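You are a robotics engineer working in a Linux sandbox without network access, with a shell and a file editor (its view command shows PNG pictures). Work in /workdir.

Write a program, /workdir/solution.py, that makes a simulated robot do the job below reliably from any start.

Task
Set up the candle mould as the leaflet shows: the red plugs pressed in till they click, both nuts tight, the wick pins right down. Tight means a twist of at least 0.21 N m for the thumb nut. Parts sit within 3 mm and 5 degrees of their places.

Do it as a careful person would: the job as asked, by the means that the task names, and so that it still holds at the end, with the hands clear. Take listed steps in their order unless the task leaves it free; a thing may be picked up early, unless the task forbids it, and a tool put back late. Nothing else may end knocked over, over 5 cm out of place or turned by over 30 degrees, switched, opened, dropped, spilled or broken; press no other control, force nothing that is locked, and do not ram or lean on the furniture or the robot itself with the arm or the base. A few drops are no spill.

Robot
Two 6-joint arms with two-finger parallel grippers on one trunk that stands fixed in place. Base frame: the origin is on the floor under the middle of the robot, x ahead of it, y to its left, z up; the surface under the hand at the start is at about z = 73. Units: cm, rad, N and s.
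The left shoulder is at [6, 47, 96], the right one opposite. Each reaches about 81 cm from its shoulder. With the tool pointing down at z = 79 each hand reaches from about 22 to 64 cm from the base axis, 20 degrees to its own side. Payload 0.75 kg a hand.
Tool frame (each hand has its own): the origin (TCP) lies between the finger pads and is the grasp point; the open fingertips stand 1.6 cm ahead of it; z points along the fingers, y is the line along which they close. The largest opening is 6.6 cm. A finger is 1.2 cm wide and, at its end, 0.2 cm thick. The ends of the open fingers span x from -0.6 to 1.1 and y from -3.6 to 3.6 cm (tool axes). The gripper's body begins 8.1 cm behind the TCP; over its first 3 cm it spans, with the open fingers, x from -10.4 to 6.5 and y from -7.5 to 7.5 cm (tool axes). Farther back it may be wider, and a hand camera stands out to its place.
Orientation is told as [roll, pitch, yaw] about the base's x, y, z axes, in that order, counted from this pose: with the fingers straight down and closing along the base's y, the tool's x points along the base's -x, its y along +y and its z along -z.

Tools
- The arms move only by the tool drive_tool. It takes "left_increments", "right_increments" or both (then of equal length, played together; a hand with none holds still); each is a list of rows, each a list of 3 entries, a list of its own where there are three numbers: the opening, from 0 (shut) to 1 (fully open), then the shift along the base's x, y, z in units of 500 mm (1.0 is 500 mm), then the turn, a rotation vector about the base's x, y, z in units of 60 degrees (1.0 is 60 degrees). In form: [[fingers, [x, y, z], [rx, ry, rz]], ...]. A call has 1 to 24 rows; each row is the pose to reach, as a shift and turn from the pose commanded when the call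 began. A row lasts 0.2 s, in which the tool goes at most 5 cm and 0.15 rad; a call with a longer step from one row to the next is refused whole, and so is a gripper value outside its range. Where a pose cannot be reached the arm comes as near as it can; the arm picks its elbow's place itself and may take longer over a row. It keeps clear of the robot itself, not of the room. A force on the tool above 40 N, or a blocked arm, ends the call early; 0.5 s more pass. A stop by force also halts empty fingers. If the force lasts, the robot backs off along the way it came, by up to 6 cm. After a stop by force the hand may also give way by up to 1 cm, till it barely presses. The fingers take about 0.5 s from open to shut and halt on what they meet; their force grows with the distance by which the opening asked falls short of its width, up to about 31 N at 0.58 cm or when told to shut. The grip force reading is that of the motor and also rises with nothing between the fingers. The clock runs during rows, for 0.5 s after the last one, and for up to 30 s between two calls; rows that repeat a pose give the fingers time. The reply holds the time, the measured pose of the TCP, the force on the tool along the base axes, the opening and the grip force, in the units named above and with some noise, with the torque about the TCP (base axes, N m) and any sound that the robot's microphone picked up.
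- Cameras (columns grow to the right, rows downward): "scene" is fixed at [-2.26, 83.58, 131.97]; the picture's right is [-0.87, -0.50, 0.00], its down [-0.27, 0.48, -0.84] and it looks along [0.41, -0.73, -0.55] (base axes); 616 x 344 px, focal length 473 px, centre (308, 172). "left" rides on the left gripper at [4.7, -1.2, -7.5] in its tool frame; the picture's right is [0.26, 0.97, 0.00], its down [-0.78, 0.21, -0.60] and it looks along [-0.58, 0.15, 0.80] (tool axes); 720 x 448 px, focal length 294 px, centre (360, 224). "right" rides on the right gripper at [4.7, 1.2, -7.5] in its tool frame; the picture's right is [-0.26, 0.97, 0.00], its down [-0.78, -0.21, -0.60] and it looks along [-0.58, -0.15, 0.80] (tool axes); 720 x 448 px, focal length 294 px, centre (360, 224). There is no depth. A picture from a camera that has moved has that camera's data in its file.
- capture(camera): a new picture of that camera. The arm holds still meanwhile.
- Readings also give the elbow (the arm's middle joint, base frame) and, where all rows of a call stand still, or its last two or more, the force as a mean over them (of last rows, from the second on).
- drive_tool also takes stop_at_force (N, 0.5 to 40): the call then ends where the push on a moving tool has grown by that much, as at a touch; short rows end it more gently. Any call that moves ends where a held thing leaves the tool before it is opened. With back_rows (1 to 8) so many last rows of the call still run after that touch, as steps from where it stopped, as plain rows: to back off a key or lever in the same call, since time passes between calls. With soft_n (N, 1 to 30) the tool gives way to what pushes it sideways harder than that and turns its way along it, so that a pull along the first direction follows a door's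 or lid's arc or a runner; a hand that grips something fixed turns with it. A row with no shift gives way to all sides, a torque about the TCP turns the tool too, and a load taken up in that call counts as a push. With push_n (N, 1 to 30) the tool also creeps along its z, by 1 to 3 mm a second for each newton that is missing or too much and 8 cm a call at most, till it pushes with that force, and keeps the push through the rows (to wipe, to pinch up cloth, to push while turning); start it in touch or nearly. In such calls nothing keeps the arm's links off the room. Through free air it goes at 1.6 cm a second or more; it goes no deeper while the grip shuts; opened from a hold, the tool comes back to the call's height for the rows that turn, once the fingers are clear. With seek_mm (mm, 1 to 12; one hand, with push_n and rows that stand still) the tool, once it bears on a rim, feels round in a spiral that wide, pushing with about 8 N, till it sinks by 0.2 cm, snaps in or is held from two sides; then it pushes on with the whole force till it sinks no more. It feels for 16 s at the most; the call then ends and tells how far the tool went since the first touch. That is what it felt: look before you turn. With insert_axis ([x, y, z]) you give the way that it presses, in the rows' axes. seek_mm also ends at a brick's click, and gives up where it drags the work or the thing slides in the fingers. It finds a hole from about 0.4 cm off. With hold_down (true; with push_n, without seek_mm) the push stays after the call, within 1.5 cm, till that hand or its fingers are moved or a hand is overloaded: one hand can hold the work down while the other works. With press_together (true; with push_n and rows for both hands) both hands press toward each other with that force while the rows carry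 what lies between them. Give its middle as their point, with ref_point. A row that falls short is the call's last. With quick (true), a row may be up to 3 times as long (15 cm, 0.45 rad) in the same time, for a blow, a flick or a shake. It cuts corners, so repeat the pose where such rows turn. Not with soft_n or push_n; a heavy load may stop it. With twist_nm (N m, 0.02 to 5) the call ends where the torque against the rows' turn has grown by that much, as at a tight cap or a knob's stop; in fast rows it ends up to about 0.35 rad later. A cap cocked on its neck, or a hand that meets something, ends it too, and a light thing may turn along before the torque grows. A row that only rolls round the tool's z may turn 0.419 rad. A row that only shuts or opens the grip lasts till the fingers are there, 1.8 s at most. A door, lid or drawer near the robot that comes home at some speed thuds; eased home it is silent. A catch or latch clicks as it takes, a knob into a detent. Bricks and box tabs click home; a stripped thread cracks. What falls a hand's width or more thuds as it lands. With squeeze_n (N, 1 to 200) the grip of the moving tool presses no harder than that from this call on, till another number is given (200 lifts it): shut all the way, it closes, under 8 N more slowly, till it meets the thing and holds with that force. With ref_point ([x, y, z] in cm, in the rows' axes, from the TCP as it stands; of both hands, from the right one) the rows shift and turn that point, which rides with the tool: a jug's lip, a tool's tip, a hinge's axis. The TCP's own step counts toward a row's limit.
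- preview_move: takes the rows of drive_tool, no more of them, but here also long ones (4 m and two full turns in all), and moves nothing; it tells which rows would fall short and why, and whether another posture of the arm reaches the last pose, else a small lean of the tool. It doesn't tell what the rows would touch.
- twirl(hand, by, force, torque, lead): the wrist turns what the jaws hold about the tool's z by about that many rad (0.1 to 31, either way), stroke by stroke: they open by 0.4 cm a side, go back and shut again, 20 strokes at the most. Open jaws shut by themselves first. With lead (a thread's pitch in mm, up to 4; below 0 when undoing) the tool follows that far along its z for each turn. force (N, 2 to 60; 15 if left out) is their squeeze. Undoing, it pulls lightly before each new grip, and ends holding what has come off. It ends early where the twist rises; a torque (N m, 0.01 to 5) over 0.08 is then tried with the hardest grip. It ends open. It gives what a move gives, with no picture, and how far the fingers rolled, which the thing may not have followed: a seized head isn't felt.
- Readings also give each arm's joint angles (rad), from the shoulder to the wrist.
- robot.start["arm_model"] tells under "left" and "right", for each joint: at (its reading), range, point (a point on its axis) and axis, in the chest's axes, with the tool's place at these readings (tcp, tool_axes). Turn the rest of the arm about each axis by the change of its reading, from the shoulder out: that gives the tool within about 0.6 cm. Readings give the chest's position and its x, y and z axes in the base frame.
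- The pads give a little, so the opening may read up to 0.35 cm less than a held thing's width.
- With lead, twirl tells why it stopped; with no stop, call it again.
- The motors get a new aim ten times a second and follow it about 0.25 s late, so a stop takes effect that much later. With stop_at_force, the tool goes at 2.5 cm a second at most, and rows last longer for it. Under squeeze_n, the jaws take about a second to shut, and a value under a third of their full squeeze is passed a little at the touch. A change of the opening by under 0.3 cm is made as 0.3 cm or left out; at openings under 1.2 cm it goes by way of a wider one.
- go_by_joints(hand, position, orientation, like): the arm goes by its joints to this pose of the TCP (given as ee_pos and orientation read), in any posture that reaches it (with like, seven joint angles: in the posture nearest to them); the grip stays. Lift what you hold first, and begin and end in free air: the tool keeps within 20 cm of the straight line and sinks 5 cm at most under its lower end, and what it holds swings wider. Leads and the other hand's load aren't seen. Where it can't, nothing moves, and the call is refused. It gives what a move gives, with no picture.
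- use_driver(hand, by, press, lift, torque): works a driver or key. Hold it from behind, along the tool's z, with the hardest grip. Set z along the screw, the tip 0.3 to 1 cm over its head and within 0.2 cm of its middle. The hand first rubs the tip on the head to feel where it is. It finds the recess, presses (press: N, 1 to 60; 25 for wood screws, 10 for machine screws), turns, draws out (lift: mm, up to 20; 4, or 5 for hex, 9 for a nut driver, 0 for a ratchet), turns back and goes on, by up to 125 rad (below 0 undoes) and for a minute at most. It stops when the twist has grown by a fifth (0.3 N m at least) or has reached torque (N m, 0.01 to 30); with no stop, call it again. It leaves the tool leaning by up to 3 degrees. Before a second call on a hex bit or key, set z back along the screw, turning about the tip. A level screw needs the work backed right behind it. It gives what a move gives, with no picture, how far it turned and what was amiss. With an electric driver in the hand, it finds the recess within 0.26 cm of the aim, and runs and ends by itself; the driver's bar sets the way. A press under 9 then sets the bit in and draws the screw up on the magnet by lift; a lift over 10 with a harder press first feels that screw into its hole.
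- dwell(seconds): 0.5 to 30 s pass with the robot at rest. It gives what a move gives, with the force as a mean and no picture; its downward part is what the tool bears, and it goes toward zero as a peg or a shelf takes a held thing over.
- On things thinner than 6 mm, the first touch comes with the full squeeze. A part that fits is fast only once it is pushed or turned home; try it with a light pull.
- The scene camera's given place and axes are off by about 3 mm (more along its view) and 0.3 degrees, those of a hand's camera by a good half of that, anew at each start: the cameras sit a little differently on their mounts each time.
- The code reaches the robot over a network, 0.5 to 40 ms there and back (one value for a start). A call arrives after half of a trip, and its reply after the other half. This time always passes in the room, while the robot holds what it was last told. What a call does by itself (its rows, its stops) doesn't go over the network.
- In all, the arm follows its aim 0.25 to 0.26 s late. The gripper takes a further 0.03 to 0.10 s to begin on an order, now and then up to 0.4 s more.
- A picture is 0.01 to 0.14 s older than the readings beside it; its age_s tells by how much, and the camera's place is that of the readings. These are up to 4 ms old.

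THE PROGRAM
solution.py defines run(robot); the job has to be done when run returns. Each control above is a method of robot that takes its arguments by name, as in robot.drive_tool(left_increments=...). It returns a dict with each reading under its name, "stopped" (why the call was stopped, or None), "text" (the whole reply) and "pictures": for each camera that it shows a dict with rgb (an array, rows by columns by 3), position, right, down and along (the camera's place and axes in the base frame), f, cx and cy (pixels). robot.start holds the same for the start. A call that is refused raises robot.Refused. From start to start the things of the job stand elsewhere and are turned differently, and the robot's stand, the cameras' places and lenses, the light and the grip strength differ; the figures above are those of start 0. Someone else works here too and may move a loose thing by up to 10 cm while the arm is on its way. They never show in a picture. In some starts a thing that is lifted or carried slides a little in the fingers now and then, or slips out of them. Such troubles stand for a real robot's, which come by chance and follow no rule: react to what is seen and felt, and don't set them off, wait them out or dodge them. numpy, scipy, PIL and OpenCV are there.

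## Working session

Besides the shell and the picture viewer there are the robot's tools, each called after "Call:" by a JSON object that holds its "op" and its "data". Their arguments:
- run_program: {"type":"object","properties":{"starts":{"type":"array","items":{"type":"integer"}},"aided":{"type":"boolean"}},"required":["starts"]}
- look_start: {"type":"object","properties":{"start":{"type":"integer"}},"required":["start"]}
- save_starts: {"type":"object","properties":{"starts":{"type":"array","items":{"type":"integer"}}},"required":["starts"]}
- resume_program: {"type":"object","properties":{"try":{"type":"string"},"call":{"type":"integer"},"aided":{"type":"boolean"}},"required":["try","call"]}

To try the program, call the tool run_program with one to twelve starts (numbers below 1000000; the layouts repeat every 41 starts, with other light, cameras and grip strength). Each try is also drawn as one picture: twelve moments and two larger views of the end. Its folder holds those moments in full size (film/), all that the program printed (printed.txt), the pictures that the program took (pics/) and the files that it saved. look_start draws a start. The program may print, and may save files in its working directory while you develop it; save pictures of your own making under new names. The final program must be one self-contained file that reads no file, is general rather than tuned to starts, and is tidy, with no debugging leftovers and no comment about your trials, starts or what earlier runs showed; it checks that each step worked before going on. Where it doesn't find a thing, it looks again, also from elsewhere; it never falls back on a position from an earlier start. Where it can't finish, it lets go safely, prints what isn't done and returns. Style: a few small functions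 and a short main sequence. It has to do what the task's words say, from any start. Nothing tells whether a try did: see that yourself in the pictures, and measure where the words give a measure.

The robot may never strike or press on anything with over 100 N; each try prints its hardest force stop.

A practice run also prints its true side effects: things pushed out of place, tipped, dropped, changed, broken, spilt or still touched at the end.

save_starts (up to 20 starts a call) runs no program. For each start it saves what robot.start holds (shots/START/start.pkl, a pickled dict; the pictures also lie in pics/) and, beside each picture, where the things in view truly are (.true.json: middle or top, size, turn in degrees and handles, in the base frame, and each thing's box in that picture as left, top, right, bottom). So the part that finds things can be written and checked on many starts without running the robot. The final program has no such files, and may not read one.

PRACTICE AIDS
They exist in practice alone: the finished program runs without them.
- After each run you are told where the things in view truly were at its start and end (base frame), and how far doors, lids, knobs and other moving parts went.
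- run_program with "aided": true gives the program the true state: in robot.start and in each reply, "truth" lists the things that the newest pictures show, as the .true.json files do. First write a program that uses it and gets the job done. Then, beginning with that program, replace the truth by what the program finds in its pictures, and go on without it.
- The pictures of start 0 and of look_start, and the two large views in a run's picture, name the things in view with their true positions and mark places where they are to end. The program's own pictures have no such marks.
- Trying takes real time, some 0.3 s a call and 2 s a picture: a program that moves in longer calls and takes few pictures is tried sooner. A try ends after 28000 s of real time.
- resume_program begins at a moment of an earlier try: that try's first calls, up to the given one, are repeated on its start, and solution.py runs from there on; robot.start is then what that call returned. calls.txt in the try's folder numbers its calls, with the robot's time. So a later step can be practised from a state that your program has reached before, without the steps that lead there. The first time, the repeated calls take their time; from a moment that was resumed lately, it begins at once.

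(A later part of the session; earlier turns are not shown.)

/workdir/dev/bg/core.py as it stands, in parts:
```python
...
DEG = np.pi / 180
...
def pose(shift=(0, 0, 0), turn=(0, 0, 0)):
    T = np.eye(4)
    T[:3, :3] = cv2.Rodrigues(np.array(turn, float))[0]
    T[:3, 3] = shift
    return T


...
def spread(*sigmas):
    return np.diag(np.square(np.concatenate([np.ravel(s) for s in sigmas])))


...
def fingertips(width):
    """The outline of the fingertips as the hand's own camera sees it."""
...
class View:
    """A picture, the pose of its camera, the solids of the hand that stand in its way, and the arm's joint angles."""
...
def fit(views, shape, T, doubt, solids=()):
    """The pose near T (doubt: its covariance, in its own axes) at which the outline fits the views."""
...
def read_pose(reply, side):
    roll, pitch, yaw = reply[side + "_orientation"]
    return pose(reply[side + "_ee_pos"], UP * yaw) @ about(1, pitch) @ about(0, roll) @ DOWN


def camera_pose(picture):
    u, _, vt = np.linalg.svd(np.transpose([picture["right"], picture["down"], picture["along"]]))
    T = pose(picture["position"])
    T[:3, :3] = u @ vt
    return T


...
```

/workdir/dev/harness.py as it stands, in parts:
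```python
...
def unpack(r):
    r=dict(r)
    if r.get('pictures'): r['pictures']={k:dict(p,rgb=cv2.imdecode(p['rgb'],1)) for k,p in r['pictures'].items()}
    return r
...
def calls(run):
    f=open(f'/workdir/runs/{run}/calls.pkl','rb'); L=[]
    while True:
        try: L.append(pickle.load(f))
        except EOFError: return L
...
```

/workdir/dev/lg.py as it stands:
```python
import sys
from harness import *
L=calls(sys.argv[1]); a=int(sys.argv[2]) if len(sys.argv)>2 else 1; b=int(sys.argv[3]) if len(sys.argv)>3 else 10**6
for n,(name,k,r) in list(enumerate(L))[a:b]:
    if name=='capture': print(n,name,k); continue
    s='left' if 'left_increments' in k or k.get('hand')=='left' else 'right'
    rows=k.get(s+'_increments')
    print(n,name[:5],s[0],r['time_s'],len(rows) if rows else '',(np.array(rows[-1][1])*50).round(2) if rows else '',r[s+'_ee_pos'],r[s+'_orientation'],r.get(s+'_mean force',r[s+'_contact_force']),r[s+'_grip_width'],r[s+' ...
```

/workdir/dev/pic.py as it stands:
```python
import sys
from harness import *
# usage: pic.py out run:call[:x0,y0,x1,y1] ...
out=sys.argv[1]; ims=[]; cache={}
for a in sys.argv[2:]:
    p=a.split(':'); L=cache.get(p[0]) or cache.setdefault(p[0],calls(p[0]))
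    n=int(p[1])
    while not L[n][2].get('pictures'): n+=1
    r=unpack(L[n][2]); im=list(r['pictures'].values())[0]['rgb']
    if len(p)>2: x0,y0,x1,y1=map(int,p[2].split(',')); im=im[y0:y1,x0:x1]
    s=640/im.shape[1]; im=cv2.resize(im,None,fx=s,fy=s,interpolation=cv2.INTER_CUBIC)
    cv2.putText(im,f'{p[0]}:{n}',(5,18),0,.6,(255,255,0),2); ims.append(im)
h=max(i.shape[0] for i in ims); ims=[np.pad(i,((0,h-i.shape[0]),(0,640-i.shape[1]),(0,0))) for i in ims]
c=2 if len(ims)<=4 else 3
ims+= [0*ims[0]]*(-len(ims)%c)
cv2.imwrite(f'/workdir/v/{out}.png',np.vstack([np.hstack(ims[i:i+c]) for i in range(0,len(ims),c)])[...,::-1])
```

```bash
cd /workdir; grep -H "tips" runs/02[6-9]*/log.txt | sed 's/runs.//; s/.log.txt//' | awk '{printf "%s  |  ", $0; if (NR%3==0) print ""}'; echo; head -5 runs/029_start4/log.txt; cd dev; python pic.py a 029_start4:5 029_start4:139:180,60,540,300 029_start4:115:180,30,540,270 029_start4:142:180,60,540,300
```

```text
026_start10:left tips [ 0.16 -0.08 -0.11] 0.94 base [40.01 -6.2   0.6  -0.04  0.    0.03] 0.94 147  |  026_start10:right tips [ 0.11 -0.23 -0.02] 0.98 base [-0.17  1.45 -0.27  0.04  0.02 -0.08] 0.92 146  |  026_start14:left tips [-0.12  0.03  0.15] 0.92 base [49.54 -2.73 -1.72  0.01  0.06  0.04] 0.95 158  |  
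026_start14:right tips [ 0.08 -0.01 -0.28] 0.9 base [ 2.02  0.88  2.08  0.01 -0.08  0.02] 0.96 143  |  026_start16:left tips [ 0.12  0.02 -0.25] 0.95 base [ 49.99 -15.33  -0.51  -0.02   0.01   0.02] 0.94 163  |  026_start16:right tips [ 0.34  0.   -0.13] 0.94 base [ 0.09 -0.46 -0.33 -0.02  0.01 -0.01] 0.95 173  |  
026_start26:left tips [-0.12  0.06  0.01] 0.91 base [40.82  5.54 -0.05  0.02 -0.02 -0.02] 0.94 153  |  026_start26:right tips [ 0.17 -0.11  0.2 ] 0.95 base [ 16.98 -15.33  -3.52  -0.04   0.04  -0.13] 0.51 163  |  026_start26:right tips [ 0.16 -0.11  0.21] 0.56 base [-1.73 -0.02 -0.    0.04  0.04 -0.  ] 0.99 89  |  
026_start26:right tips [-0.01 -0.    0.01] 0.41 base [ 18.4  -12.92  -4.29  -0.02   0.06  -0.11] 0.55 163  |  026_start26:right tips [-0.16  0.11 -0.21] 0.56 base [-1.33 -0.06  0.22  0.04  0.04 -0.01] 0.96 149  |  026_start31:left tips [-0.04 -0.15  0.32] 0.94 base [54.94 -9.99  0.65 -0.03  0.03  0.05] 0.93 99  |  
026_start31:left tips [ 0.   -0.   -0.01] 0.55 base [55.48 -9.66  0.39 -0.03  0.02  0.05] 0.96 94  |  026_start31:left tips [-0. -0.  0.] 0.7 base [ 55.46 -10.4    0.74  -0.04   0.02   0.04] 0.95 167  |  026_start31:right tips [ 0.01 -0.11 -0.22] 0.93 base [-0.52  1.08 -0.41 -0.01  0.01 -0.01] 0.98 158  |  
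026_start36:left tips [-0.16 -0.01 -0.03] 0.73 base [49.98  4.76 -0.32 -0.01  0.01 -0.  ] 1.0 144  |  026_start36:right tips [-0.22  0.08 -0.25] 0.94 base [ 1.29 -0.66 -0.02 -0.03 -0.02  0.01] 0.99 146  |  026_start44:left tips [ 0.    0.11 -0.11] 0.94 base [39.48 -6.25  0.23 -0.02 -0.01 -0.02] 0.86 145  |  
026_start44:right tips [ 0.03  0.22 -0.06] 0.95 base [ 1.7   1.37  0.22 -0.04 -0.04  0.08] 0.91 157  |  026_start47:left tips [ 0.   -0.22 -0.06] 0.96 base [45.29 -8.27 -1.24  0.03  0.01 -0.  ] 0.96 175  |  026_start47:right tips [-0.03  0.09 -0.37] 0.98 base [-1.89 -3.47 -1.39 -0.01  0.07 -0.04] 0.97 174  |  
026_start59:left tips [-0.11  0.09 -0.13] 0.96 base [56.03 -0.54  0.99 -0.01 -0.03 -0.  ] 0.83 133  |  026_start59:right tips [ 0.03  0.26 -0.25] 0.96 base [-2.01  1.64 -0.07  0.06  0.03 -0.04] 0.92 132  |  026_start7:left tips [ 0.14 -0.01 -0.01] 0.96 base [50.76  4.3   0.47 -0.01 -0.02 -0.  ] 0.97 134  |  
026_start7:right tips [ 0.07  0.2  -0.29] 1.0 base [-1.31  1.01 -0.6   0.03  0.03 -0.02] 0.97 152  |  026_start74:left tips [-0.05 -0.03 -0.02] 0.88 base [50.58 -3.02 -0.85 -0.02  0.04  0.09] 0.95 145  |  026_start74:right tips [ 0.39  0.23 -0.26] 0.98 base [-0.1  -0.27  0.57  0.02 -0.03 -0.06] 0.98 136  |  
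026_start75:left tips [ 0.17 -0.25 -0.28] 0.92 base [38.95  4.66 -0.49 -0.04  0.04  0.04] 0.93 129  |  026_start75:right tips [-0.27  0.14 -0.21] 1.0 base [ 1.71  1.22  0.64  0.01 -0.03 -0.03] 0.92 151  |  027_start0:left tips [ 0.04  0.08 -0.07] 0.86 base [51.01  8.66  0.94  0.   -0.04 -0.03] 0.97 162  |  
027_start0:right tips [-0.11 -0.03 -0.08] 0.98 base [-1.44 -0.49 -1.74 -0.02  0.04  0.02] 0.95 163  |  027_start1:left tips [-0.27  0.08  0.08] 1.0 base [49.74 -9.87 -0.32 -0.03  0.03  0.04] 0.95 163  |  027_start1:right tips [-0.02  0.13 -0.16] 0.94 base [ 0.46 -0.33 -0.01  0.01 -0.01 -0.08] 0.96 172  |  
027_start10:left tips [ 0.16 -0.08 -0.11] 0.94 base [40.03 -6.2   0.6  -0.04  0.    0.03] 0.94 148  |  027_start10:right tips [ 0.11 -0.23 -0.02] 1.0 base [-0.22  1.42 -0.25  0.04  0.02 -0.09] 0.91 146  |  027_start12:left tips [ 0.1   0.   -0.09] 0.94 base [55.07 -3.21 -1.5   0.04  0.03 -0.01] 0.95 131  |  
027_start12:right tips [ 0.15  0.01 -0.3 ] 0.92 base [ 0.08 -2.42 -0.39  0.01  0.01 -0.04] 0.97 160  |  027_start14:left tips [-0.11  0.03  0.15] 0.92 base [49.55 -2.72 -1.77  0.01  0.06  0.04] 0.98 157  |  027_start14:right tips [ 0.08 -0.01 -0.28] 0.9 base [ 1.92  0.82  2.    0.01 -0.08  0.02] 0.96 143  |  
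027_start16:left tips [ 0.12  0.02 -0.25] 0.94 base [ 50.03 -15.26  -0.53  -0.02   0.01   0.02] 0.94 161  |  027_start16:right tips [ 0.34  0.01 -0.13] 0.93 base [ 0.08 -0.56 -0.33 -0.02  0.01 -0.01] 0.95 173  |  027_start19:left tips [-0.07  0.13 -0.19] 0.85 base [46.29 10.78  0.26  0.03 -0.03  0.  ] 0.96 174  |  
027_start19:right tips [ 0.06  0.06 -0.51] 1.0 base [-1.    0.46  0.74  0.02 -0.02  0.01] 0.93 172  |  027_start2:left tips [ 0.06 -0.08  0.  ] 0.92 base [45.12 -3.53 -1.03  0.08 -0.02 -0.09] 0.97 174  |  027_start2:right tips [ 0.02  0.18 -0.29] 0.98 base [ 0.73  0.05  0.86  0.03 -0.04  0.1 ] 0.95 159  |  
027_start26:left tips [-0.12  0.06  0.01] 0.88 base [40.79  5.53 -0.02  0.02 -0.01 -0.02] 0.93 152  |  027_start26:right tips [ 0.17 -0.11  0.2 ] 0.97 base [ 17.68 -17.19  -4.31   0.03   0.02  -0.06] 0.55 167  |  027_start26:right tips [ 0.17 -0.11  0.21] 0.59 base [-1.7   0.04 -0.02  0.04  0.04 -0.  ] 0.98 89  |  
027_start26:right tips [ 0.16 -0.11  0.22] 0.43 base [ 18.41 -12.75  -4.08  -0.02   0.06  -0.11] 0.55 156  |  027_start26:right tips [-0.17  0.12 -0.21] 0.39 base [-1.29  0.05  0.48  0.04  0.05 -0.01] 0.96 130  |  027_start6:left tips [ 0.14 -0.09 -0.06] 0.9 base [45.49 -8.12 -1.34  0.03  0.01  0.  ] 0.97 174  |  
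027_start6:right tips [ 0.01  0.16 -0.17] 1.0 base [-2.11 -3.57 -1.49 -0.01  0.07 -0.03] 0.95 174  |  027_start7:left tips [ 0.14 -0.01 -0.01] 0.92 base [50.74  4.31  0.47 -0.01 -0.02 -0.01] 0.98 135  |  027_start7:right tips [ 0.07  0.2  -0.29] 1.0 base [-1.3   1.04 -0.54  0.03  0.03 -0.02] 0.97 152  |  
027_start9:left tips [-0.05  0.12 -0.15] 0.94 base [58.67  3.29 -2.35  0.01  0.05  0.14] 0.48 172  |  027_start9:left tips [-0.13  0.08  0.1 ] 0.52 base [41.51 13.56 -2.54  0.01  0.12  0.09] 0.98 171  |  027_start9:right tips [-0.16 -0.03 -0.1 ] 0.9 base [ 3.19 -3.81 -0.24  0.02  0.01 -0.11] 0.99 172  |  
028_start11:left tips [-0.3  -0.07  0.07] 0.91  |  028_start11:right tips [0.12 0.19 0.14] 0.92  |  028_start13:left tips [-0.05  0.04  0.01] 0.94  |  
028_start13:right tips [ 0.08 -0.19 -0.36] 0.89  |  028_start15:left tips [-0.01  0.09 -0.08] 0.85  |  028_start15:right tips [-0.28  0.13 -0.09] 0.98  |  
028_start17:left tips [ 0.04 -0.09 -0.15] 1.0  |  028_start17:right tips [ 0.15  0.4  -0.18] 0.88  |  028_start20:left tips [-0.14 -0.02 -0.05] 0.98  |  
028_start20:left tips [-0.  0.  0.] 0.98  |  028_start20:right tips [0.07 0.19 0.1 ] 1.0  |  028_start21:left tips [0.02 0.04 0.43] 0.92  |  
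028_start21:right tips [-0.13  0.15 -0.06] 0.98  |  028_start23:left tips [0.09 0.01 0.02] 0.9  |  028_start23:right tips [ 0.01  0.04 -0.03] 0.9  |  
028_start29:left tips [-0.27 -0.06  0.06] 0.92  |  028_start29:right tips [-0.04 -0.05 -0.21] 1.0  |  028_start29:right tips [-0.   -0.    0.01] 0.91  |  
028_start32:left tips [-0.13  0.1   0.28] 0.93  |  028_start32:right tips [-0.65 -0.11  0.24] 0.97  |  028_start37:left tips [ 0.16  0.06 -0.23] 0.87  |  
028_start37:right tips [-0.28  0.11  0.1 ] 0.98  |  028_start4:left tips [-0.16 -0.16 -0.14] 0.55  |  028_start4:right tips [-0.11 -0.04 -0.29] 0.98  |  
028_start8:left tips [0.04 0.07 0.12] 0.92  |  028_start8:right tips [-0.02  0.04 -0.23] 0.98  |  029_start0:left tips [ 0.04  0.07 -0.07] 0.79  |  
029_start0:right tips [-0.11 -0.03 -0.08] 0.98  |  029_start14:left tips [-0.12  0.03  0.15] 0.92  |  029_start14:right tips [ 0.08 -0.   -0.28] 0.9  |  
029_start15:left tips [-0.    0.09 -0.08] 0.86  |  029_start15:right tips [-0.28  0.13 -0.08] 0.98  |  029_start15:right tips [ 0.01  0.01 -0.01] 0.93  |  
029_start16:left tips [ 0.12  0.01 -0.26] 0.96  |  029_start16:right tips [ 0.34  0.01 -0.13] 0.93  |  029_start20:left tips [-0.15 -0.02 -0.05] 0.92  |  
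029_start20:left tips [-0.  0.  0.] 0.98  |  029_start20:right tips [0.07 0.19 0.1 ] 1.0  |  029_start21:left tips [0.02 0.04 0.43] 0.92  |  
029_start21:right tips [-0.13  0.15 -0.06] 1.0  |  029_start28:left tips [-0.11 -0.02  0.08] 0.86  |  029_start28:right tips [-0.03 -0.1  -0.11] 0.98  |  
029_start29:left tips [-0.27 -0.06  0.06] 0.92  |  029_start29:right tips [-0.04 -0.05 -0.21] 0.98  |  029_start29:right tips [-0.   -0.    0.01] 0.92  |  
029_start4:left tips [-0.16 -0.16 -0.14] 0.53  |  029_start4:right tips [-0.11 -0.04 -0.29] 0.94  |  029_start47:left tips [-0.   -0.22 -0.06] 0.97  |  
029_start47:right tips [-0.03  0.09 -0.37] 0.98  |  029_start59:left tips [-0.11  0.09 -0.13] 0.96  |  029_start59:right tips [ 0.03  0.26 -0.25] 1.0  |  
029_start74:left tips [-0.05 -0.03 -0.03] 0.9  |  029_start74:right tips [ 0.39  0.23 -0.26] 0.98  |  
left tips [-0.16 -0.16 -0.14] 0.53
left base [51.49  6.   -0.61  0.05 -0.02 -0.05] 0.93 148
right tips [-0.11 -0.04 -0.29] 0.94
right base [-1.99 -2.1  -1.3  -0.02  0.03  0.05] 0.91 161
leaflet [11.6  -2.58  0.04  0.    0.    0.05] 0.88 block [  8.   -24.46   0.02   0.    -0.    -0.  ] 0.76
```

View /workdir/v/a.png

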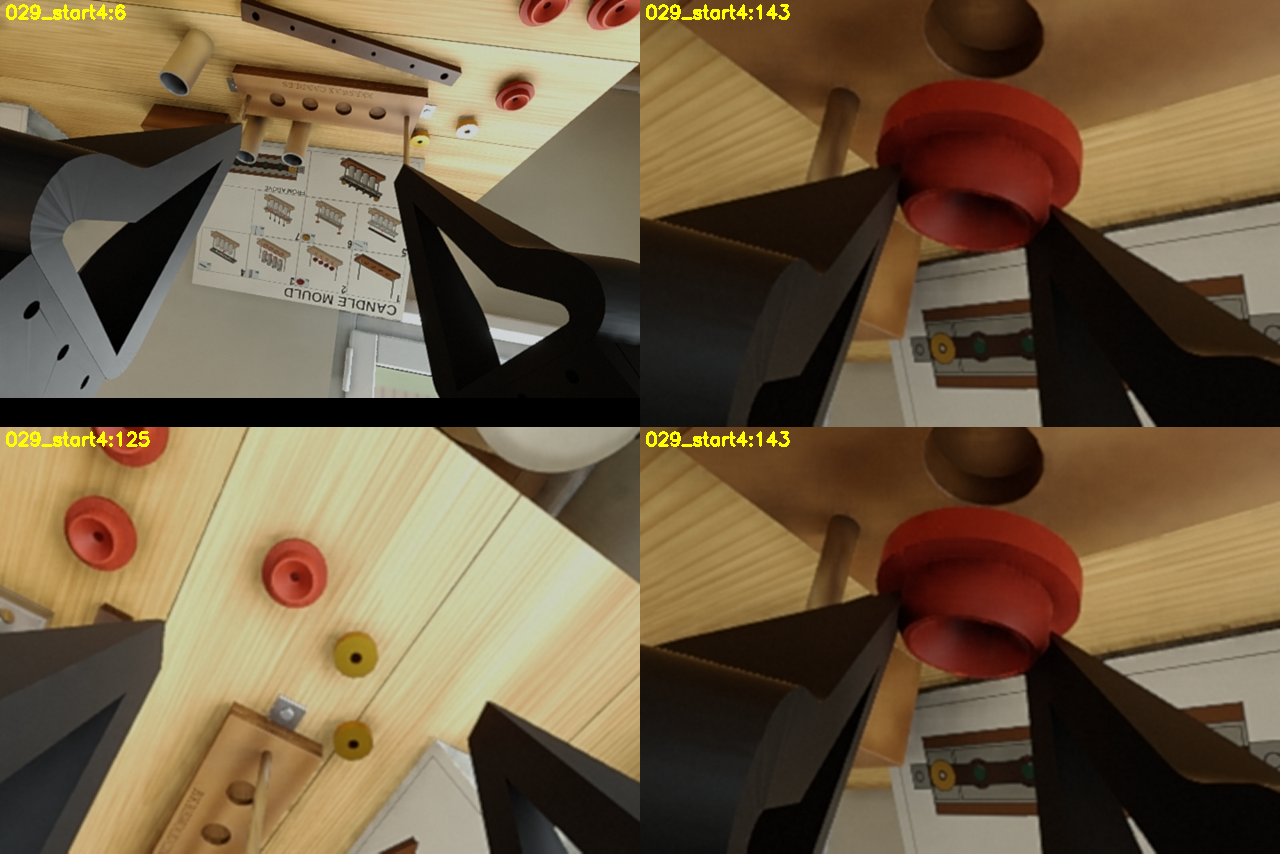

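```bash
cd /workdir/dev; cat > t35.py <<'E'
import os
for v in ('OMP_NUM_THREADS','OPENBLAS_NUM_THREADS'): os.environ[v]='1'
import sys,core
from harness import *
from core import *
for run in sys.argv[1:]:
    L=calls(run); start=unpack(L[0][2])
    for side in ('left','right'):
        lens=inv(read_pose(start,side))@camera_pose(start['pictures'][side]); V=[]; W=[]
        for n in range(1,62):
            if L[n][0]=='capture' and L[n][1]['camera']==side and L[n-1][2].get(side+'_grip_width',0)>6.4:
                V.append(View(unpack(L[n][2])['pictures'][side],lens,np.zeros((0,16,4)))); W.append(L[n-1][2][side+'_grip_width'])
        D=spread([0.2,0.2,0.25],[0.05*DEG]*3); w=np.median(W)
        F=[fit([v],fingertips(w),np.eye(4),D) for v in V]; J=fit(V,fingertips(w),np.eye(4),D)
        X=np.array([f.pose[:3,3] for f in F])*10; M=np.array([f.match for f in F])
        print(run,side[0],len(V),'w',round(w,2),round(np.std(W),3),'first',X[0].round(1),round(M[0],2),'joint',(J.pose[:3,3]*10).round(1),round(J.match,2),'median',np.median(X,0).round(1),'sd',X[M>.75].std(0).round(1),'bad',(M<.75).sum())
E
python t35.py 029_start4 029_start21 028_start11 028_start32 029_start0 029_start74 026_start36 029_start59 027_start19 029_start16 026_start26 026_start75 029_start28 029_start15
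```

```text
029_start4 l 12 w 6.59 0.0 first [-1.6 -1.6 -1.4] 0.53 joint [-4.1  1.1  4.3] 0.93 median [-4.1  1.1  4.3] sd [0.  0.  0.1] bad 1
029_start4 r 12 w 6.59 0.0 first [-1.1 -0.4 -2.9] 0.96 joint [-1.1 -0.4 -3. ] 0.95 median [-1.1 -0.4 -3. ] sd [0.  0.  0.1] bad 0
029_start21 l 12 w 6.6 0.0 first [0.2 0.4 4.3] 0.92 joint [0.2 0.4 4.4] 0.94 median [0.2 0.4 4.3] sd [0.  0.  0.1] bad 0
029_start21 r 12 w 6.6 0.0 first [-1.3  1.5 -0.6] 0.98 joint [-1.2  1.4 -0.7] 0.96 median [-1.2  1.4 -0.8] sd [0.  0.  0.1] bad 0
028_start11 l 12 w 6.6 0.0 first [-3.  -0.7  0.7] 0.91 joint [-3.  -0.7  0.9] 0.92 median [-3.  -0.7  0.8] sd [0.  0.  0.1] bad 0
028_start11 r 12 w 6.6 0.0 first [1.2 1.9 1.4] 0.9 joint [1.2 1.9 1.3] 0.94 median [1.2 1.9 1.3] sd [0.  0.  0.1] bad 0
028_start32 l 12 w 6.6 0.0 first [-1.4  1.   2.8] 0.93 joint [-1.4  0.9  2.9] 0.96 median [-1.4  1.   2.9] sd [0. 0. 0.] bad 0
028_start32 r 12 w 6.6 0.0 first [-6.5 -1.1  2.4] 0.97 joint [-6.5 -1.1  2.4] 0.96 median [-6.4 -1.1  2.4] sd [0. 0. 0.] bad 0
029_start0 l 13 w 6.59 0.0 first [ 0.4  0.7 -0.7] 0.79 joint [ 0.4  0.7 -0.7] 0.94 median [ 0.4  0.7 -0.7] sd [0. 0. 0.] bad 0
029_start0 r 12 w 6.59 0.0 first [-1.1 -0.3 -0.8] 0.98 joint [-1.1 -0.3 -0.8] 0.96 median [-1.1 -0.3 -0.9] sd [0.  0.  0.1] bad 0
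029_start74 l 12 w 6.59 0.0 first [-0.5 -0.3 -0.3] 0.9 joint [-0.5 -0.4 -0.3] 0.94 median [-0.5 -0.4 -0.3] sd [0.  0.  0.1] bad 0
029_start74 r 12 w 6.59 0.0 first [ 3.9  2.3 -2.6] 0.98 joint [ 3.9  2.3 -2.7] 0.97 median [ 3.9  2.3 -2.6] sd [0.  0.  0.1] bad 0
026_start36 l 12 w 6.59 0.0 first [-1.6 -0.1 -0.3] 0.73 joint [-1.5 -0.1 -0.3] 0.93 median [-1.5 -0.1 -0.3] sd [0.  0.  0.1] bad 1
026_start36 r 12 w 6.59 0.0 first [-2.2  0.8 -2.5] 0.94 joint [-2.2  0.8 -2.6] 0.96 median [-2.2  0.8 -2.5] sd [0. 0. 0.] bad 0
029_start59 l 12 w 6.59 0.0 first [-1.1  0.9 -1.3] 0.96 joint [-1.1  0.9 -1.2] 0.95 median [-1.2  0.9 -1.2] sd [0.  0.  0.1] bad 0
029_start59 r 12 w 6.59 0.0 first [ 0.3  2.6 -2.5] 1.0 joint [ 0.3  2.5 -2.5] 0.97 median [ 0.3  2.5 -2.5] sd [0.  0.  0.1] bad 0
027_start19 l 12 w 6.6 0.0 first [-0.7  1.3 -1.9] 0.85 joint [-0.8  1.3 -1.9] 0.96 median [-0.7  1.3 -1.9] sd [0. 0. 0.] bad 0
027_start19 r 12 w 6.6 0.0 first [ 0.6  0.6 -5.1] 1.0 joint [ 0.6  0.6 -5.2] 0.96 median [ 0.6  0.6 -5.1] sd [0. 0. 0.] bad 0
029_start16 l 12 w 6.6 0.0 first [ 1.2  0.1 -2.6] 0.96 joint [ 1.2  0.1 -2.6] 0.96 median [ 1.2  0.1 -2.6] sd [0. 0. 0.] bad 0
029_start16 r 12 w 6.6 0.0 first [ 3.4  0.  -1.3] 0.93 joint [ 3.5  0.  -1.4] 0.98 median [ 3.4  0.1 -1.4] sd [0. 0. 0.] bad 0
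026_start26 l 12 w 6.6 0.0 first [-1.2  0.6  0.1] 0.91 joint [-1.2  0.6  0.1] 0.95 median [-1.2  0.6  0.1] sd [0. 0. 0.] bad 0
026_start26 r 15 w 6.6 0.0 first [ 1.7 -1.1  2. ] 0.95 joint [ 1.6 -1.1  2.1] 0.95 median [ 1.6 -1.1  2. ] sd [0.  0.  0.1] bad 0
026_start75 l 12 w 6.59 0.0 first [ 1.7 -2.5 -2.8] 0.92 joint [ 1.6 -2.5 -2.8] 0.96 median [ 1.6 -2.5 -2.8] sd [0. 0. 0.] bad 0
026_start75 r 12 w 6.59 0.0 first [-2.7  1.4 -2.1] 1.0 joint [-2.7  1.4 -2.1] 0.96 median [-2.7  1.4 -2. ] sd [0. 0. 0.] bad 0
029_start28 l 12 w 6.6 0.0 first [-1.1 -0.2  0.8] 0.86 joint [-1.1 -0.3  0.8] 0.94 median [-1.1 -0.3  0.8] sd [0. 0. 0.] bad 0
029_start28 r 12 w 6.6 0.0 first [-0.3 -1.  -1.1] 0.98 joint [-0.3 -1.  -1.1] 0.98 median [-0.3 -1.  -1.1] sd [0. 0. 0.] bad 0
029_start15 l 12 w 6.59 0.0 first [-0.   0.9 -0.8] 0.86 joint [-0.1  0.9 -0.8] 0.94 median [-0.1  0.9 -0.7] sd [0. 0. 0.] bad 0
029_start15 r 13 w 6.59 0.0 first [-2.8  1.3 -0.8] 0.98 joint [-2.8  1.3 -0.9] 0.96 median [-2.8  1.3 -0.9] sd [0.  0.  0.1] bad 0
```

```bash
cd /workdir; grep -v "in hand\|true-est \[.*\] -\?[0-9.]* [0-9]*$\|settle\|  probe" runs/029_start4/log.txt | tail -n 22 | cut -c1-200; tail -n 12 runs/029_start4/log.txt | cut -c1-200;  cd dev; python lg.py 029_start4 415 440 | cut -c1-220
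```

```text
    width 1.89 33.3 off [ 0.19 -0.11  0.54]
  pick plug [-4.9 23.9  0. ] left tilt 28 0 hd -72 to [ 0.  -7.5  1.2] hd -48 cost 0.8 t 246.3 call 112
    located [0.02 0.03 0.02] 0.88 66 others []
    width 3.2 11.5 off [ 0.27 -0.14  0.36]
Trying again, since the fingers got no good hold of a plug.
  found plug [-4.37 23.83  0.04] [-0.  0.  1.] 0.88 234
  pick plug [-4.4 23.8  0. ] left tilt 35 0 hd -72 to [ 0.  -7.5  1.2] hd -48 cost 0.9 t 281.8 call 129
    located [0.02 0.04 0.02] 0.78 66 others []
    width 2.62 12.4 off [ 0.37 -0.12  0.29]
      down [-0.03 -0.04  1.47] [ 0.1 -0.3  0.1] [-7.6, 8.1, 6.3] 2.78 0
      22 [-0.06  0.09  1.33] [-0.3  0.4  0.3] [-9.7, 10.7, 30.6] 2.78 1
  pick plug [-15.1  20.    0. ] left tilt 20 0 hd -61 to [ 0.  -2.5  1.2] hd -45 cost 0.7 t 419.7 call 207
    located [-0.05  0.04 -0.  ] 0.88 69 others []
    width 2.75 12.6 off [ 0.35 -0.11  0.25]
Trying again, since a plug does not go into its place.
  found plug [-15.07  20.15  -0.01] [-0.  0.  1.] 0.86 234
  pick plug [-15.1  20.1  -0. ] left tilt 28 0 hd -60 to [ 0.  -2.5  1.2] hd -45 cost 0.8 t 551.7 call 288
    located [-0.    0.03  0.03] 0.87 66 others []
    width 2.72 12.5 off [ 0.35 -0.06  0.27]
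Trying again, since a plug does not go into its place.
== checkpoint trouble call 424 t 845.4 {'cpu': (0, 502), 'go_by_joints': (2, 2), 'drive_tool': (335, 1512), 'capture': (87, 124)}
Not done: a plug does not go into its place. Still to be put in place: plugs, tubes, pan, bar, nuts, pins.
       settle [1.0]
      probe [ 0.18 -0.49 -0.16] [ 0.  -1.2  0. ] [-4.2, 4.2, 13.8] 2.78 1
    in hand [ 1.5 -0.5  1. ] [-0.4  0.1  0.1] [0.21, 0.34] 51 base [(0.98, 93)] [-0.1 -0.  -0. ] 
         true-est [0.6 4.6 7.4] 179.0 54
       settle [2.8, 0.7]
      probe [ 0.24 -0.52 -0.15] [-0.4 -1.  -0.1] [-9.0, 6.6, 21.5] 2.78 1
    in hand [0.9 0.1 1.5] [ 0.   0.3 -0. ] [0.23, 0.33] 52 base [(0.99, 93)] [-0.2 -0.  -0.3] 
         true-est [0.8 4.7 7.8] 179.0 54
       settle [1.9, 0.4]
      probe [ 0.11 -0.06 -0.15] [ 0.1 -0.9 -0. ] [-3.8, 3.1, 13.0] 2.78 1
== checkpoint trouble call 424 t 845.4 {'cpu': (0, 502), 'go_by_joints': (2, 2), 'drive_tool': (335, 1512), 'capture': (87, 124)}
Not done: a plug does not go into its place. Still to be put in place: plugs, tubes, pan, bar, nuts, pins.
415 drive l 820.7 5 [ 0.2   0.05 -0.13] [35.67, 24.29, 76.48] [0.009, -0.496, -1.129] [-0.4, -0.2, 1.1] 2.78 12.8 {} []
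416 drive l 824.9 18 [-0.11 -0.26 -1.05] [35.79, 24.03, 76.02] [0.003, -0.515, -1.127] [-9.0, 6.6, 21.5] 2.78 12.4 {} []
417 drive l 827.0 8 [-0.41  0.59  2.03] [35.34, 24.52, 76.98] [0.004, -0.494, -1.129] [1.2, -1.3, -3.0] 2.75 12.2 {} []
418 capture {'camera': 'left'}
419 drive l 828.4 3 [-0.15  0.15  0.01] [35.19, 24.73, 76.99] [0.002, -0.489, -1.131] [0.6, -1.8, -1.9] 2.75 12.5 {} []
420 drive l 832.3 17 [ 0.29 -0.23 -0.96] [35.23, 24.57, 76.45] [0.004, -0.49, -1.128] [-1.9, 1.1, 0.5] 2.75 13.2 {} []
421 drive l 837.3 22 [-0.04  0.11  0.11] [35.32, 24.59, 76.67] [0.01, -0.503, -1.135] [-1.3, 0.4, 1.5] 2.75 12.4 {} []
422 drive l 838.9 5 [ 0.15 -0.02 -0.11] [35.4, 24.67, 76.41] [0.007, -0.497, -1.132] [-1.3, 1.3, 0.9] 2.75 12.8 {} []
423 drive l 843.0 18 [-0.04 -0.16 -1.08] [35.66, 24.47, 76.03] [0.013, -0.515, -1.131] [-3.8, 3.1, 13.0] 2.78 12.2 {} []
424 drive l 845.4 9 [ 0.22 -0.34  2.34] [35.52, 24.45, 77.01] [0.009, -0.502, -1.135] [0.8, -0.1, -2.3] 2.75 12.4 {} []
425 drive l 857.2 22 [-1.02  2.76 14.49] [34.49, 26.88, 91.46] [-0.288, -0.428, -0.855] [-0.8, 0.2, -1.7] 2.75 12.3 {} []
426 drive l 861.5 19 [-6.1  16.4  11.97] [28.69, 43.07, 103.79] [-0.004, 0.011, -0.207] [0.1, -1.1, -1.5] 2.75 12.8 {} []
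427 drive l 871.5 22 [ -0.52  -0.13 -23.47] [28.57, 43.04, 81.15] [-0.009, 0.01, -0.221] [0.5, -0.5, 0.7] 2.75 12.2 {'stop_at_force': 10} []
428 drive l 874.3 8 [-0.17 -0.03 -4.99] [28.41, 42.89, 76.07] [-0.021, 0.014, -0.223] [0.5, -0.7, 0.6] 2.78 12.6 {'stop_at_force': 10} []
429 drive l 875.6 3 [0. 0. 0.] [28.34, 42.91, 75.99] [-0.021, 0.017, -0.223] [0.53, 0.28, 0.48] 3.36 0.2 {} ['heard: thud, thud']
430 drive l 878.0 9 [0.55 0.25 5.31] [28.1, 43.2, 80.95] [-0.021, 0.025, -0.22] [0.4, 0.8, -2.0] 3.36 0.1 {} []
431 drive l 880.7 11 [ 0.12 -0.19 23.15] [29.04, 43.11, 103.92] [-0.002, 0.005, -0.204] [0.4, 0.1, -1.5] 3.36 0.1 {} []
```

```bash
cd /workdir; sed -n '/checkpoint tight/,$p' runs/029_start59/log.txt | cut -c1-200
```

```text
== checkpoint tight call 734 t 1603.6 {'cpu': (0, 581), 'go_by_joints': (3, 4), 'drive_tool': (633, 2461), 'capture': (98, 146)}
  pick pin [  8.  -29.7   0.6] right tilt 66 0 hd 41 to [0.  7.5 2.6] hd 24 cost 1.7 t 1580.6 call 734
    located [-0.13 -0.06 -0.03] 0.67 23 others []
       settle [0.7]
    width 1.25 33.0 off [0.4  0.03 0.09]
    in hand [1.  0.7 0.1] [ 0.3 -0.6 -0. ] [0.64, 0.68] 58 base [(0.0, 0), (0.94, 27)] [-0.  0. -0.] 
         true-est [ 1.6 -0.1 -1.2] -106.0 1
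       settle [3.4, 1.2, 0.2]
      probe [ 0.03  0.07 13.17] [ 0.1 -0.2  0.4] [0.2, -0.7, 1.2] 1.25 4
      down [0.29 0.25 3.63] [ 0.1 -0.6  0. ] [-7.4, -8.2, 6.7] 1.25 4
      5 [0.24 0.2  3.36] [-0.1 -0.7  0.2] [-4.4, -4.3, 10.8] 1.25 4
      9 [0.25 0.19 3.31] [-0.2 -0.7  0.3] [-5.1, -5.6, 15.2] 1.25 4
      13 [0.24 0.2  3.2 ] [-0.1 -0.6 -0. ] [-4.9, -4.2, 18.2] 1.25 4
      17 [0.14 0.17 2.62] [-0.2 -0.2  0.1] [0.3, 1.6, 19.4] 1.28 4
    check pin [ 0.4 -0.2  7.9] [-0.1  2.6 -0. ] 0.34 0.88 17 error 0.81         true-est [-4. -2.  8.] -112.0 8
    check pin [ 0.2 -0.   0. ] [-0.   1.2  0. ] 0.52 0.63 16 error 0.02         true-est [-4. -2.  8.] -112.0 8
  pick pin [  8.  -19.4   0.6] right tilt 42 0 hd -10 to [0.  2.5 2.6] hd 45 cost 1.3 t 1672.1 call 763
    located [ 0.03 -0.03 -0.01] 0.74 27 others []
       settle [0.6]
    width 1.25 33.4 off [ 0.18 -0.05  0.17]
    in hand [-0.2  0.6 -0.4] [ 0.3 -0.1  0. ] [0.72, 0.67] 62 base [(0.0, 0), (0.93, 16)] [-0.  0.  0.] 
         true-est [-0.1  0.6  0. ] -35.0 0
       settle [2.3, 1.9, 2.1, 1.6, 0.8]
      probe [-0.    0.04 12.78] [-0.1  0.1 -0. ] [4.4, 4.4, 0.8] 1.25 4
      down [-0.04  0.    2.77] [0.  0.2 0.3] [-0.2, -0.7, 0.5] 1.25 4
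      5 [ 0.05 -0.    2.6 ] [-0.3 -0.   0.1] [-4.0, -4.0, 10.2] 1.25 4
    check pin [ 0.3 -0.1  0. ] [ 0.2  2.  -0. ] 0.88 1.0 8 error 0.03         true-est [ 0.  0. -0.] -35.0 0
  pick pin [  8.  -22.8   0.5] right tilt 35 0 hd -13 to [ 0.  -2.5  2.6] hd 42 cost 0.8 t 1722.6 call 787
    located [ 0.05 -0.07 -0.01] 0.79 29 others []
       settle [1.7, 0.5]
    width 1.25 32.9 off [0.2  0.02 0.29]
    in hand [0.2 1.7 0.3] [ 0.9 -0.3  0. ] [0.77, 0.76] 64 base [(0.0, 0), (0.67, 19)] [-0. -0.  0.] 
         true-est [ 0.4  0.1 -0.8] -34.0 1
       settle [1.1, 2.1, 1.4, 0.9]
      probe [-0.11  0.   13.07] [ 0.   0.1 -0.1] [3.2, 4.3, 0.7] 1.25 4
      down [-0.    0.07  2.62] [ 0.1 -0.2  0.1] [0.2, 0.2, 3.7] 1.25 4
      5 [0.04 0.06 2.61] [-0.  -0.1 -0.1] [0.8, -1.6, 8.0] 1.25 4
    check pin [ 0.6 -0.   0. ] [ 0.   0.3 -0. ] 1.0 0.61 8 error 0.0         true-est [ 0.  0. -0.] -34.0 0
  pick pin [  8.  -26.3   0.6] right tilt 28 0 hd 20 to [ 0.  -7.5  2.6] hd 39 cost 0.8 t 1771.0 call 811
    located [ 0.01 -0.01 -0.  ] 0.74 27 others []
       settle [3.5, 3.3, 1.1]
    width 1.23 32.6 off [0.12 0.   0.25]
    in hand [-0.5 -0.1  0.1] [-0.   0.7 -0. ] [0.75, 0.75] 66 base [(0.0, 0), (0.94, 16)] [-0. -0.  0.] 
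         true-est [-0.1 -0.2 -0.4] -72.0 1
       settle [0.8, 0.9, 0.6]
      probe [-0.17 -0.01 12.43] [-0.   0.4  0.1] [4.1, 3.1, 0.9] 1.23 4
      down [-0.04  0.08  2.68] [ 0.1 -0.1  0.1] [-0.8, -0.9, 3.8] 1.23 4
      5 [0.01 0.03 2.66] [-0.2 -0.   0.2] [-1.3, -1.3, 9.1] 1.23 4
    check pin [ 0.5 -0.   0. ] [-0.   0.3 -0. ] 0.88 0.67 8 error 0.0         true-est [ 0.  0. -0.] -71.0 0
== checkpoint pin call 834 t 1816.8 {'cpu': (0, 590), 'go_by_joints': (3, 4), 'drive_tool': (716, 2774), 'capture': (115, 163)}
    check plug [-0.3  0.4 -4.9] [ 0.5 -0.2  0. ] 0.56 0.68 22 error 0.51         true-est [0. 0. 0.] -134.0 0
    check plug [-0.1  1.3  1.2] [-0.8  0.5  0. ] 0.53 0.65 26 error 0.15         true-est [0. 0. 0.] -24.0 0
    check plug [0.7 1.6 1.2] [-0.2  0.2  0. ] 0.5 0.41 28 error 0.13         true-est [0. 0. 0.] -52.0 0
    check tube [ 0.4 -0.1  0. ] [-0.  -0.1  0. ] 0.86 0.86 23 error 0.0         true-est [ 0.   0.  -0.8] 166.0 0
    check tube [-0.1 -0.2  0. ] [-0.  -0.1 -0. ] 1.0 1.0 20 error 0.0         true-est [ 0.  -1.  -0.8] -23.0 0
    check tube [0.5 0.9 0. ] [-0.   0.1  0. ] 0.96 0.96 23 error 0.0         true-est [ 0.   1.  -0.8] 166.0 0
    check tube [ 0.8 -0.5  0. ] [-0.  -0.1 -0. ] 0.88 0.83 20 error 0.0         true-est [ 0.   0.  -0.8] -98.0 0
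    check pan [ 0.2 -0.5  0.4] [0.5 0.6 0.1] 0.73 0.71 94 error 0.18         true-est [ 0.   0.  -0.3] -90.0 0
    check bar [-0.2  0.2 -0.8] [-0.1  0.2 -0. ] 0.86 0.87 92 error 0.1         true-est [-1.  -1.  -0.3] 90.0 0
    check nut [ 0.4  0.3 -0.8] [ 0.2 -0.3 -0. ] 0.97 0.97 65 error 0.09         true-est [ 0.   0.  -1.1] 87.0 0
    check nut [ 0.2 -0.3 -0.8] [ 0.1  0.1 -0. ] 0.96 0.96 56 error 0.09         true-est [ 0.   0.  -1.1] 76.0 0
    check pin [ 0.1 -0.1  0. ] [ 0.   0.1 -0. ] 0.75 0.75 8 error 0.0         true-est [ 0.  0. -0.] -35.0 0
    check pin [ 0.1 -0.3  7.9] [ 0.9  1.9 -0. ] 0.46 0.65 17 error 0.81         true-est [-4. -2.  9.] -112.0 8
    check pin [0.2 0.  0. ] [-0.   0.1 -0. ] 1.0 1.0 8 error 0.0         true-est [ 0.  0. -0.] -71.0 0
    check pin [ 0.  -0.1  0. ] [0.1 0.  0. ] 1.0 1.0 1 error 0.0         true-est [ 0.  0. -0.] -34.0 0
    check plug [-0.   0.3  1. ] [0.  0.1 0. ] 0.73 0.73 19 error 0.11         true-est [0. 0. 0.] 96.0 0
The candle mould is set up.
```

```bash
cd /workdir/dev; python - <<'E'
from harness import *
L=calls('029_start59')
for n in range(744,762):
    name,k,r=L[n]
    if name=='capture': print(n,'capture'); continue
    s='left' if 'left_increments' in k else 'right'
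    P=[(t['centre'],t['tilt'],t['yaw']) for t in r.get('truth',[]) if t['name']=='wick pin' and t['centre'][1]>0]
    print(n,s[0],len(k[s+'_increments']),r[s+'_ee_pos'],np.array(r[s+'_joint angles']),r[s+'_contact_force'],P)
E
cd ..; grep -h -A14 "pick pin" runs/02[5-9]*/log.txt | grep "pick pin\|  down" | awk '/pick/{for(i=1;i<=NF;i++) if($i=="tilt") t=$(i-1) " " $(i+1)} /down/{print t,$0}' | sed 's/  */ /g' | awk '{print}' | python -c "
import sys,re,numpy as np
R=[]
for l in sys.stdin:
    m=re.match(r'(\w+) (-?\d+) down \[(.*?)\]',l); v=np.array(m[3].split(),float); R.append((m[1][0],int(m[2]),np.hypot(*v[:2]).round(2),v[2]))
print(len(R)); print(sorted(R,key=lambda r:-r[2])[:14]); print(sorted(R,key=lambda r:-r[3])[:10]); print(np.percentile([r[2] for r in R],[50,75,90]))
"; cd dev; python pic.py a 029_start59:757:200,40,520,260 029_start59:759:200,40,520,260 029_start59:761
```

```text
744 r 22 [57.75, 0.08, 106.54] [ 0.8   0.71  0.    0.76 -0.32  0.74  0.43] [-2.3, -3.4, -1.7] []
745 r 15 [53.92, 7.04, 101.97] [ 0.97  0.81  0.    0.83 -0.92  0.61  1.14] [1.0, 2.0, 0.8] [([55.4, 7.7, 95.3], 1, -106.0)]
746 l 12 [43.6, 17.91, 99.36] [ 0.65  0.01  0.    2.    0.04  0.35 -0.07] [-0.6, 0.9, -1.0] [([55.4, 7.7, 95.2], 1, -106.0)]
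747 capture
748 capture
749 r 3 [53.9, 7.09, 100.56] [ 0.97  0.83  0.    0.84 -0.92  0.6   1.16] [-1.2, -1.7, 0.9] [([55.2, 7.7, 93.9], 1, -106.0)]
750 r 8 [53.9, 6.9, 99.56] [ 0.97  0.83  0.    0.87 -0.94  0.59  1.18] [0.5, 1.4, 0.4] [([55.2, 7.5, 92.9], 1, -106.0)]
751 r 10 [53.92, 6.87, 100.34] [ 0.97  0.82  0.    0.86 -0.95  0.6   1.18] [0.7, -1.4, 0.8] [([55.3, 7.4, 93.7], 1, -107.0)]
752 r 10 [53.96, 6.9, 100.2] [ 0.97  0.82  0.    0.86 -0.94  0.59  1.18] [0.1, 0.5, 1.0] [([55.4, 7.5, 93.5], 1, -106.0)]
753 r 7 [53.93, 6.95, 99.3] [ 0.97  0.83  0.    0.89 -0.98  0.57  1.22] [0.2, -0.7, 1.2] [([55.3, 7.6, 92.6], 1, -106.0)]
754 r 22 [54.09, 7.06, 89.58] [ 0.97  0.96  0.    0.97 -1.32  0.49  1.61] [-7.4, -8.2, 6.7] [([54.8, 7.3, 83.2], 8, -108.0)]
755 r 4 [54.0, 7.05, 89.3] [ 0.97  0.96  0.    0.97 -1.33  0.49  1.62] [-4.4, -4.3, 10.8] [([54.8, 7.3, 82.9], 8, -108.0)]
756 r 4 [54.0, 7.06, 89.25] [ 0.97  0.96  0.    0.97 -1.33  0.49  1.62] [-5.1, -5.6, 15.2] [([54.8, 7.3, 82.9], 8, -108.0)]
757 r 5 [54.02, 7.07, 89.14] [ 0.97  0.96  0.    0.97 -1.33  0.49  1.62] [-4.9, -4.2, 18.2] [([54.8, 7.3, 82.8], 8, -109.0)]
758 r 6 [53.99, 7.08, 88.57] [ 0.97  0.97  0.    0.97 -1.33  0.49  1.63] [0.3, 1.6, 19.4] [([54.8, 7.3, 82.8], 8, -113.0)]
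759 r 3 [53.99, 6.99, 88.28] [ 0.97  0.98  0.    0.97 -1.33  0.49  1.63] [0.9, 1.0, 3.9] [([54.8, 7.3, 82.9], 8, -112.0)]
760 r 12 [49.92, 5.06, 90.44] [ 1.02  0.8   0.    1.25 -1.49  0.52  1.84] [1.3, 2.5, -1.1] [([54.8, 7.3, 82.9], 8, -112.0)]
761 capture
106
[('r', 66, np.float64(0.38), np.float64(3.63)), ('r', 20, np.float64(0.27), np.float64(3.25)), ('r', 42, np.float64(0.23), np.float64(2.7)), ('r', 35, np.float64(0.23), np.float64(2.58)), ('r', 42, np.float64(0.21), np.float64(2.73)), ('r', 35, np.float64(0.2), np.float64(2.58)), ('r', 10, np.float64(0.2), np.float64(2.86)), ('r', 28, np.float64(0.19), np.float64(2.61)), ('r', 35, np.float64(0.19), np.float64(2.58)), ('r', 28, np.float64(0.19), np.float64(2.57)), ('r', 50, np.float64(0.18), np.float64(2.94)), ('r', 66, np.float64(0.17), np.float64(2.83)), ('r', 35, np.float64(0.17), np.float64(2.57)), ('r', 66, np.float64(0.17), np.float64(3.05))]
[('r', 66, np.float64(0.38), np.float64(3.63)), ('r', 20, np.float64(0.27), np.float64(3.25)), ('r', 20, np.float64(0.08), np.float64(3.13)), ('r', 66, np.float64(0.17), np.float64(3.05)), ('r', 10, np.float64(0.09), np.float64(3.01)), ('r', 20, np.float64(0.15), np.float64(2.99)), ('r', 28, np.float64(0.06), np.float64(2.97)), ('r', 50, np.float64(0.18), np.float64(2.94)), ('r', 66, np.float64(0.11), np.float64(2.89)), ('r', 10, np.float64(0.2), np.float64(2.86))]
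[0.09  0.13  0.175]
```

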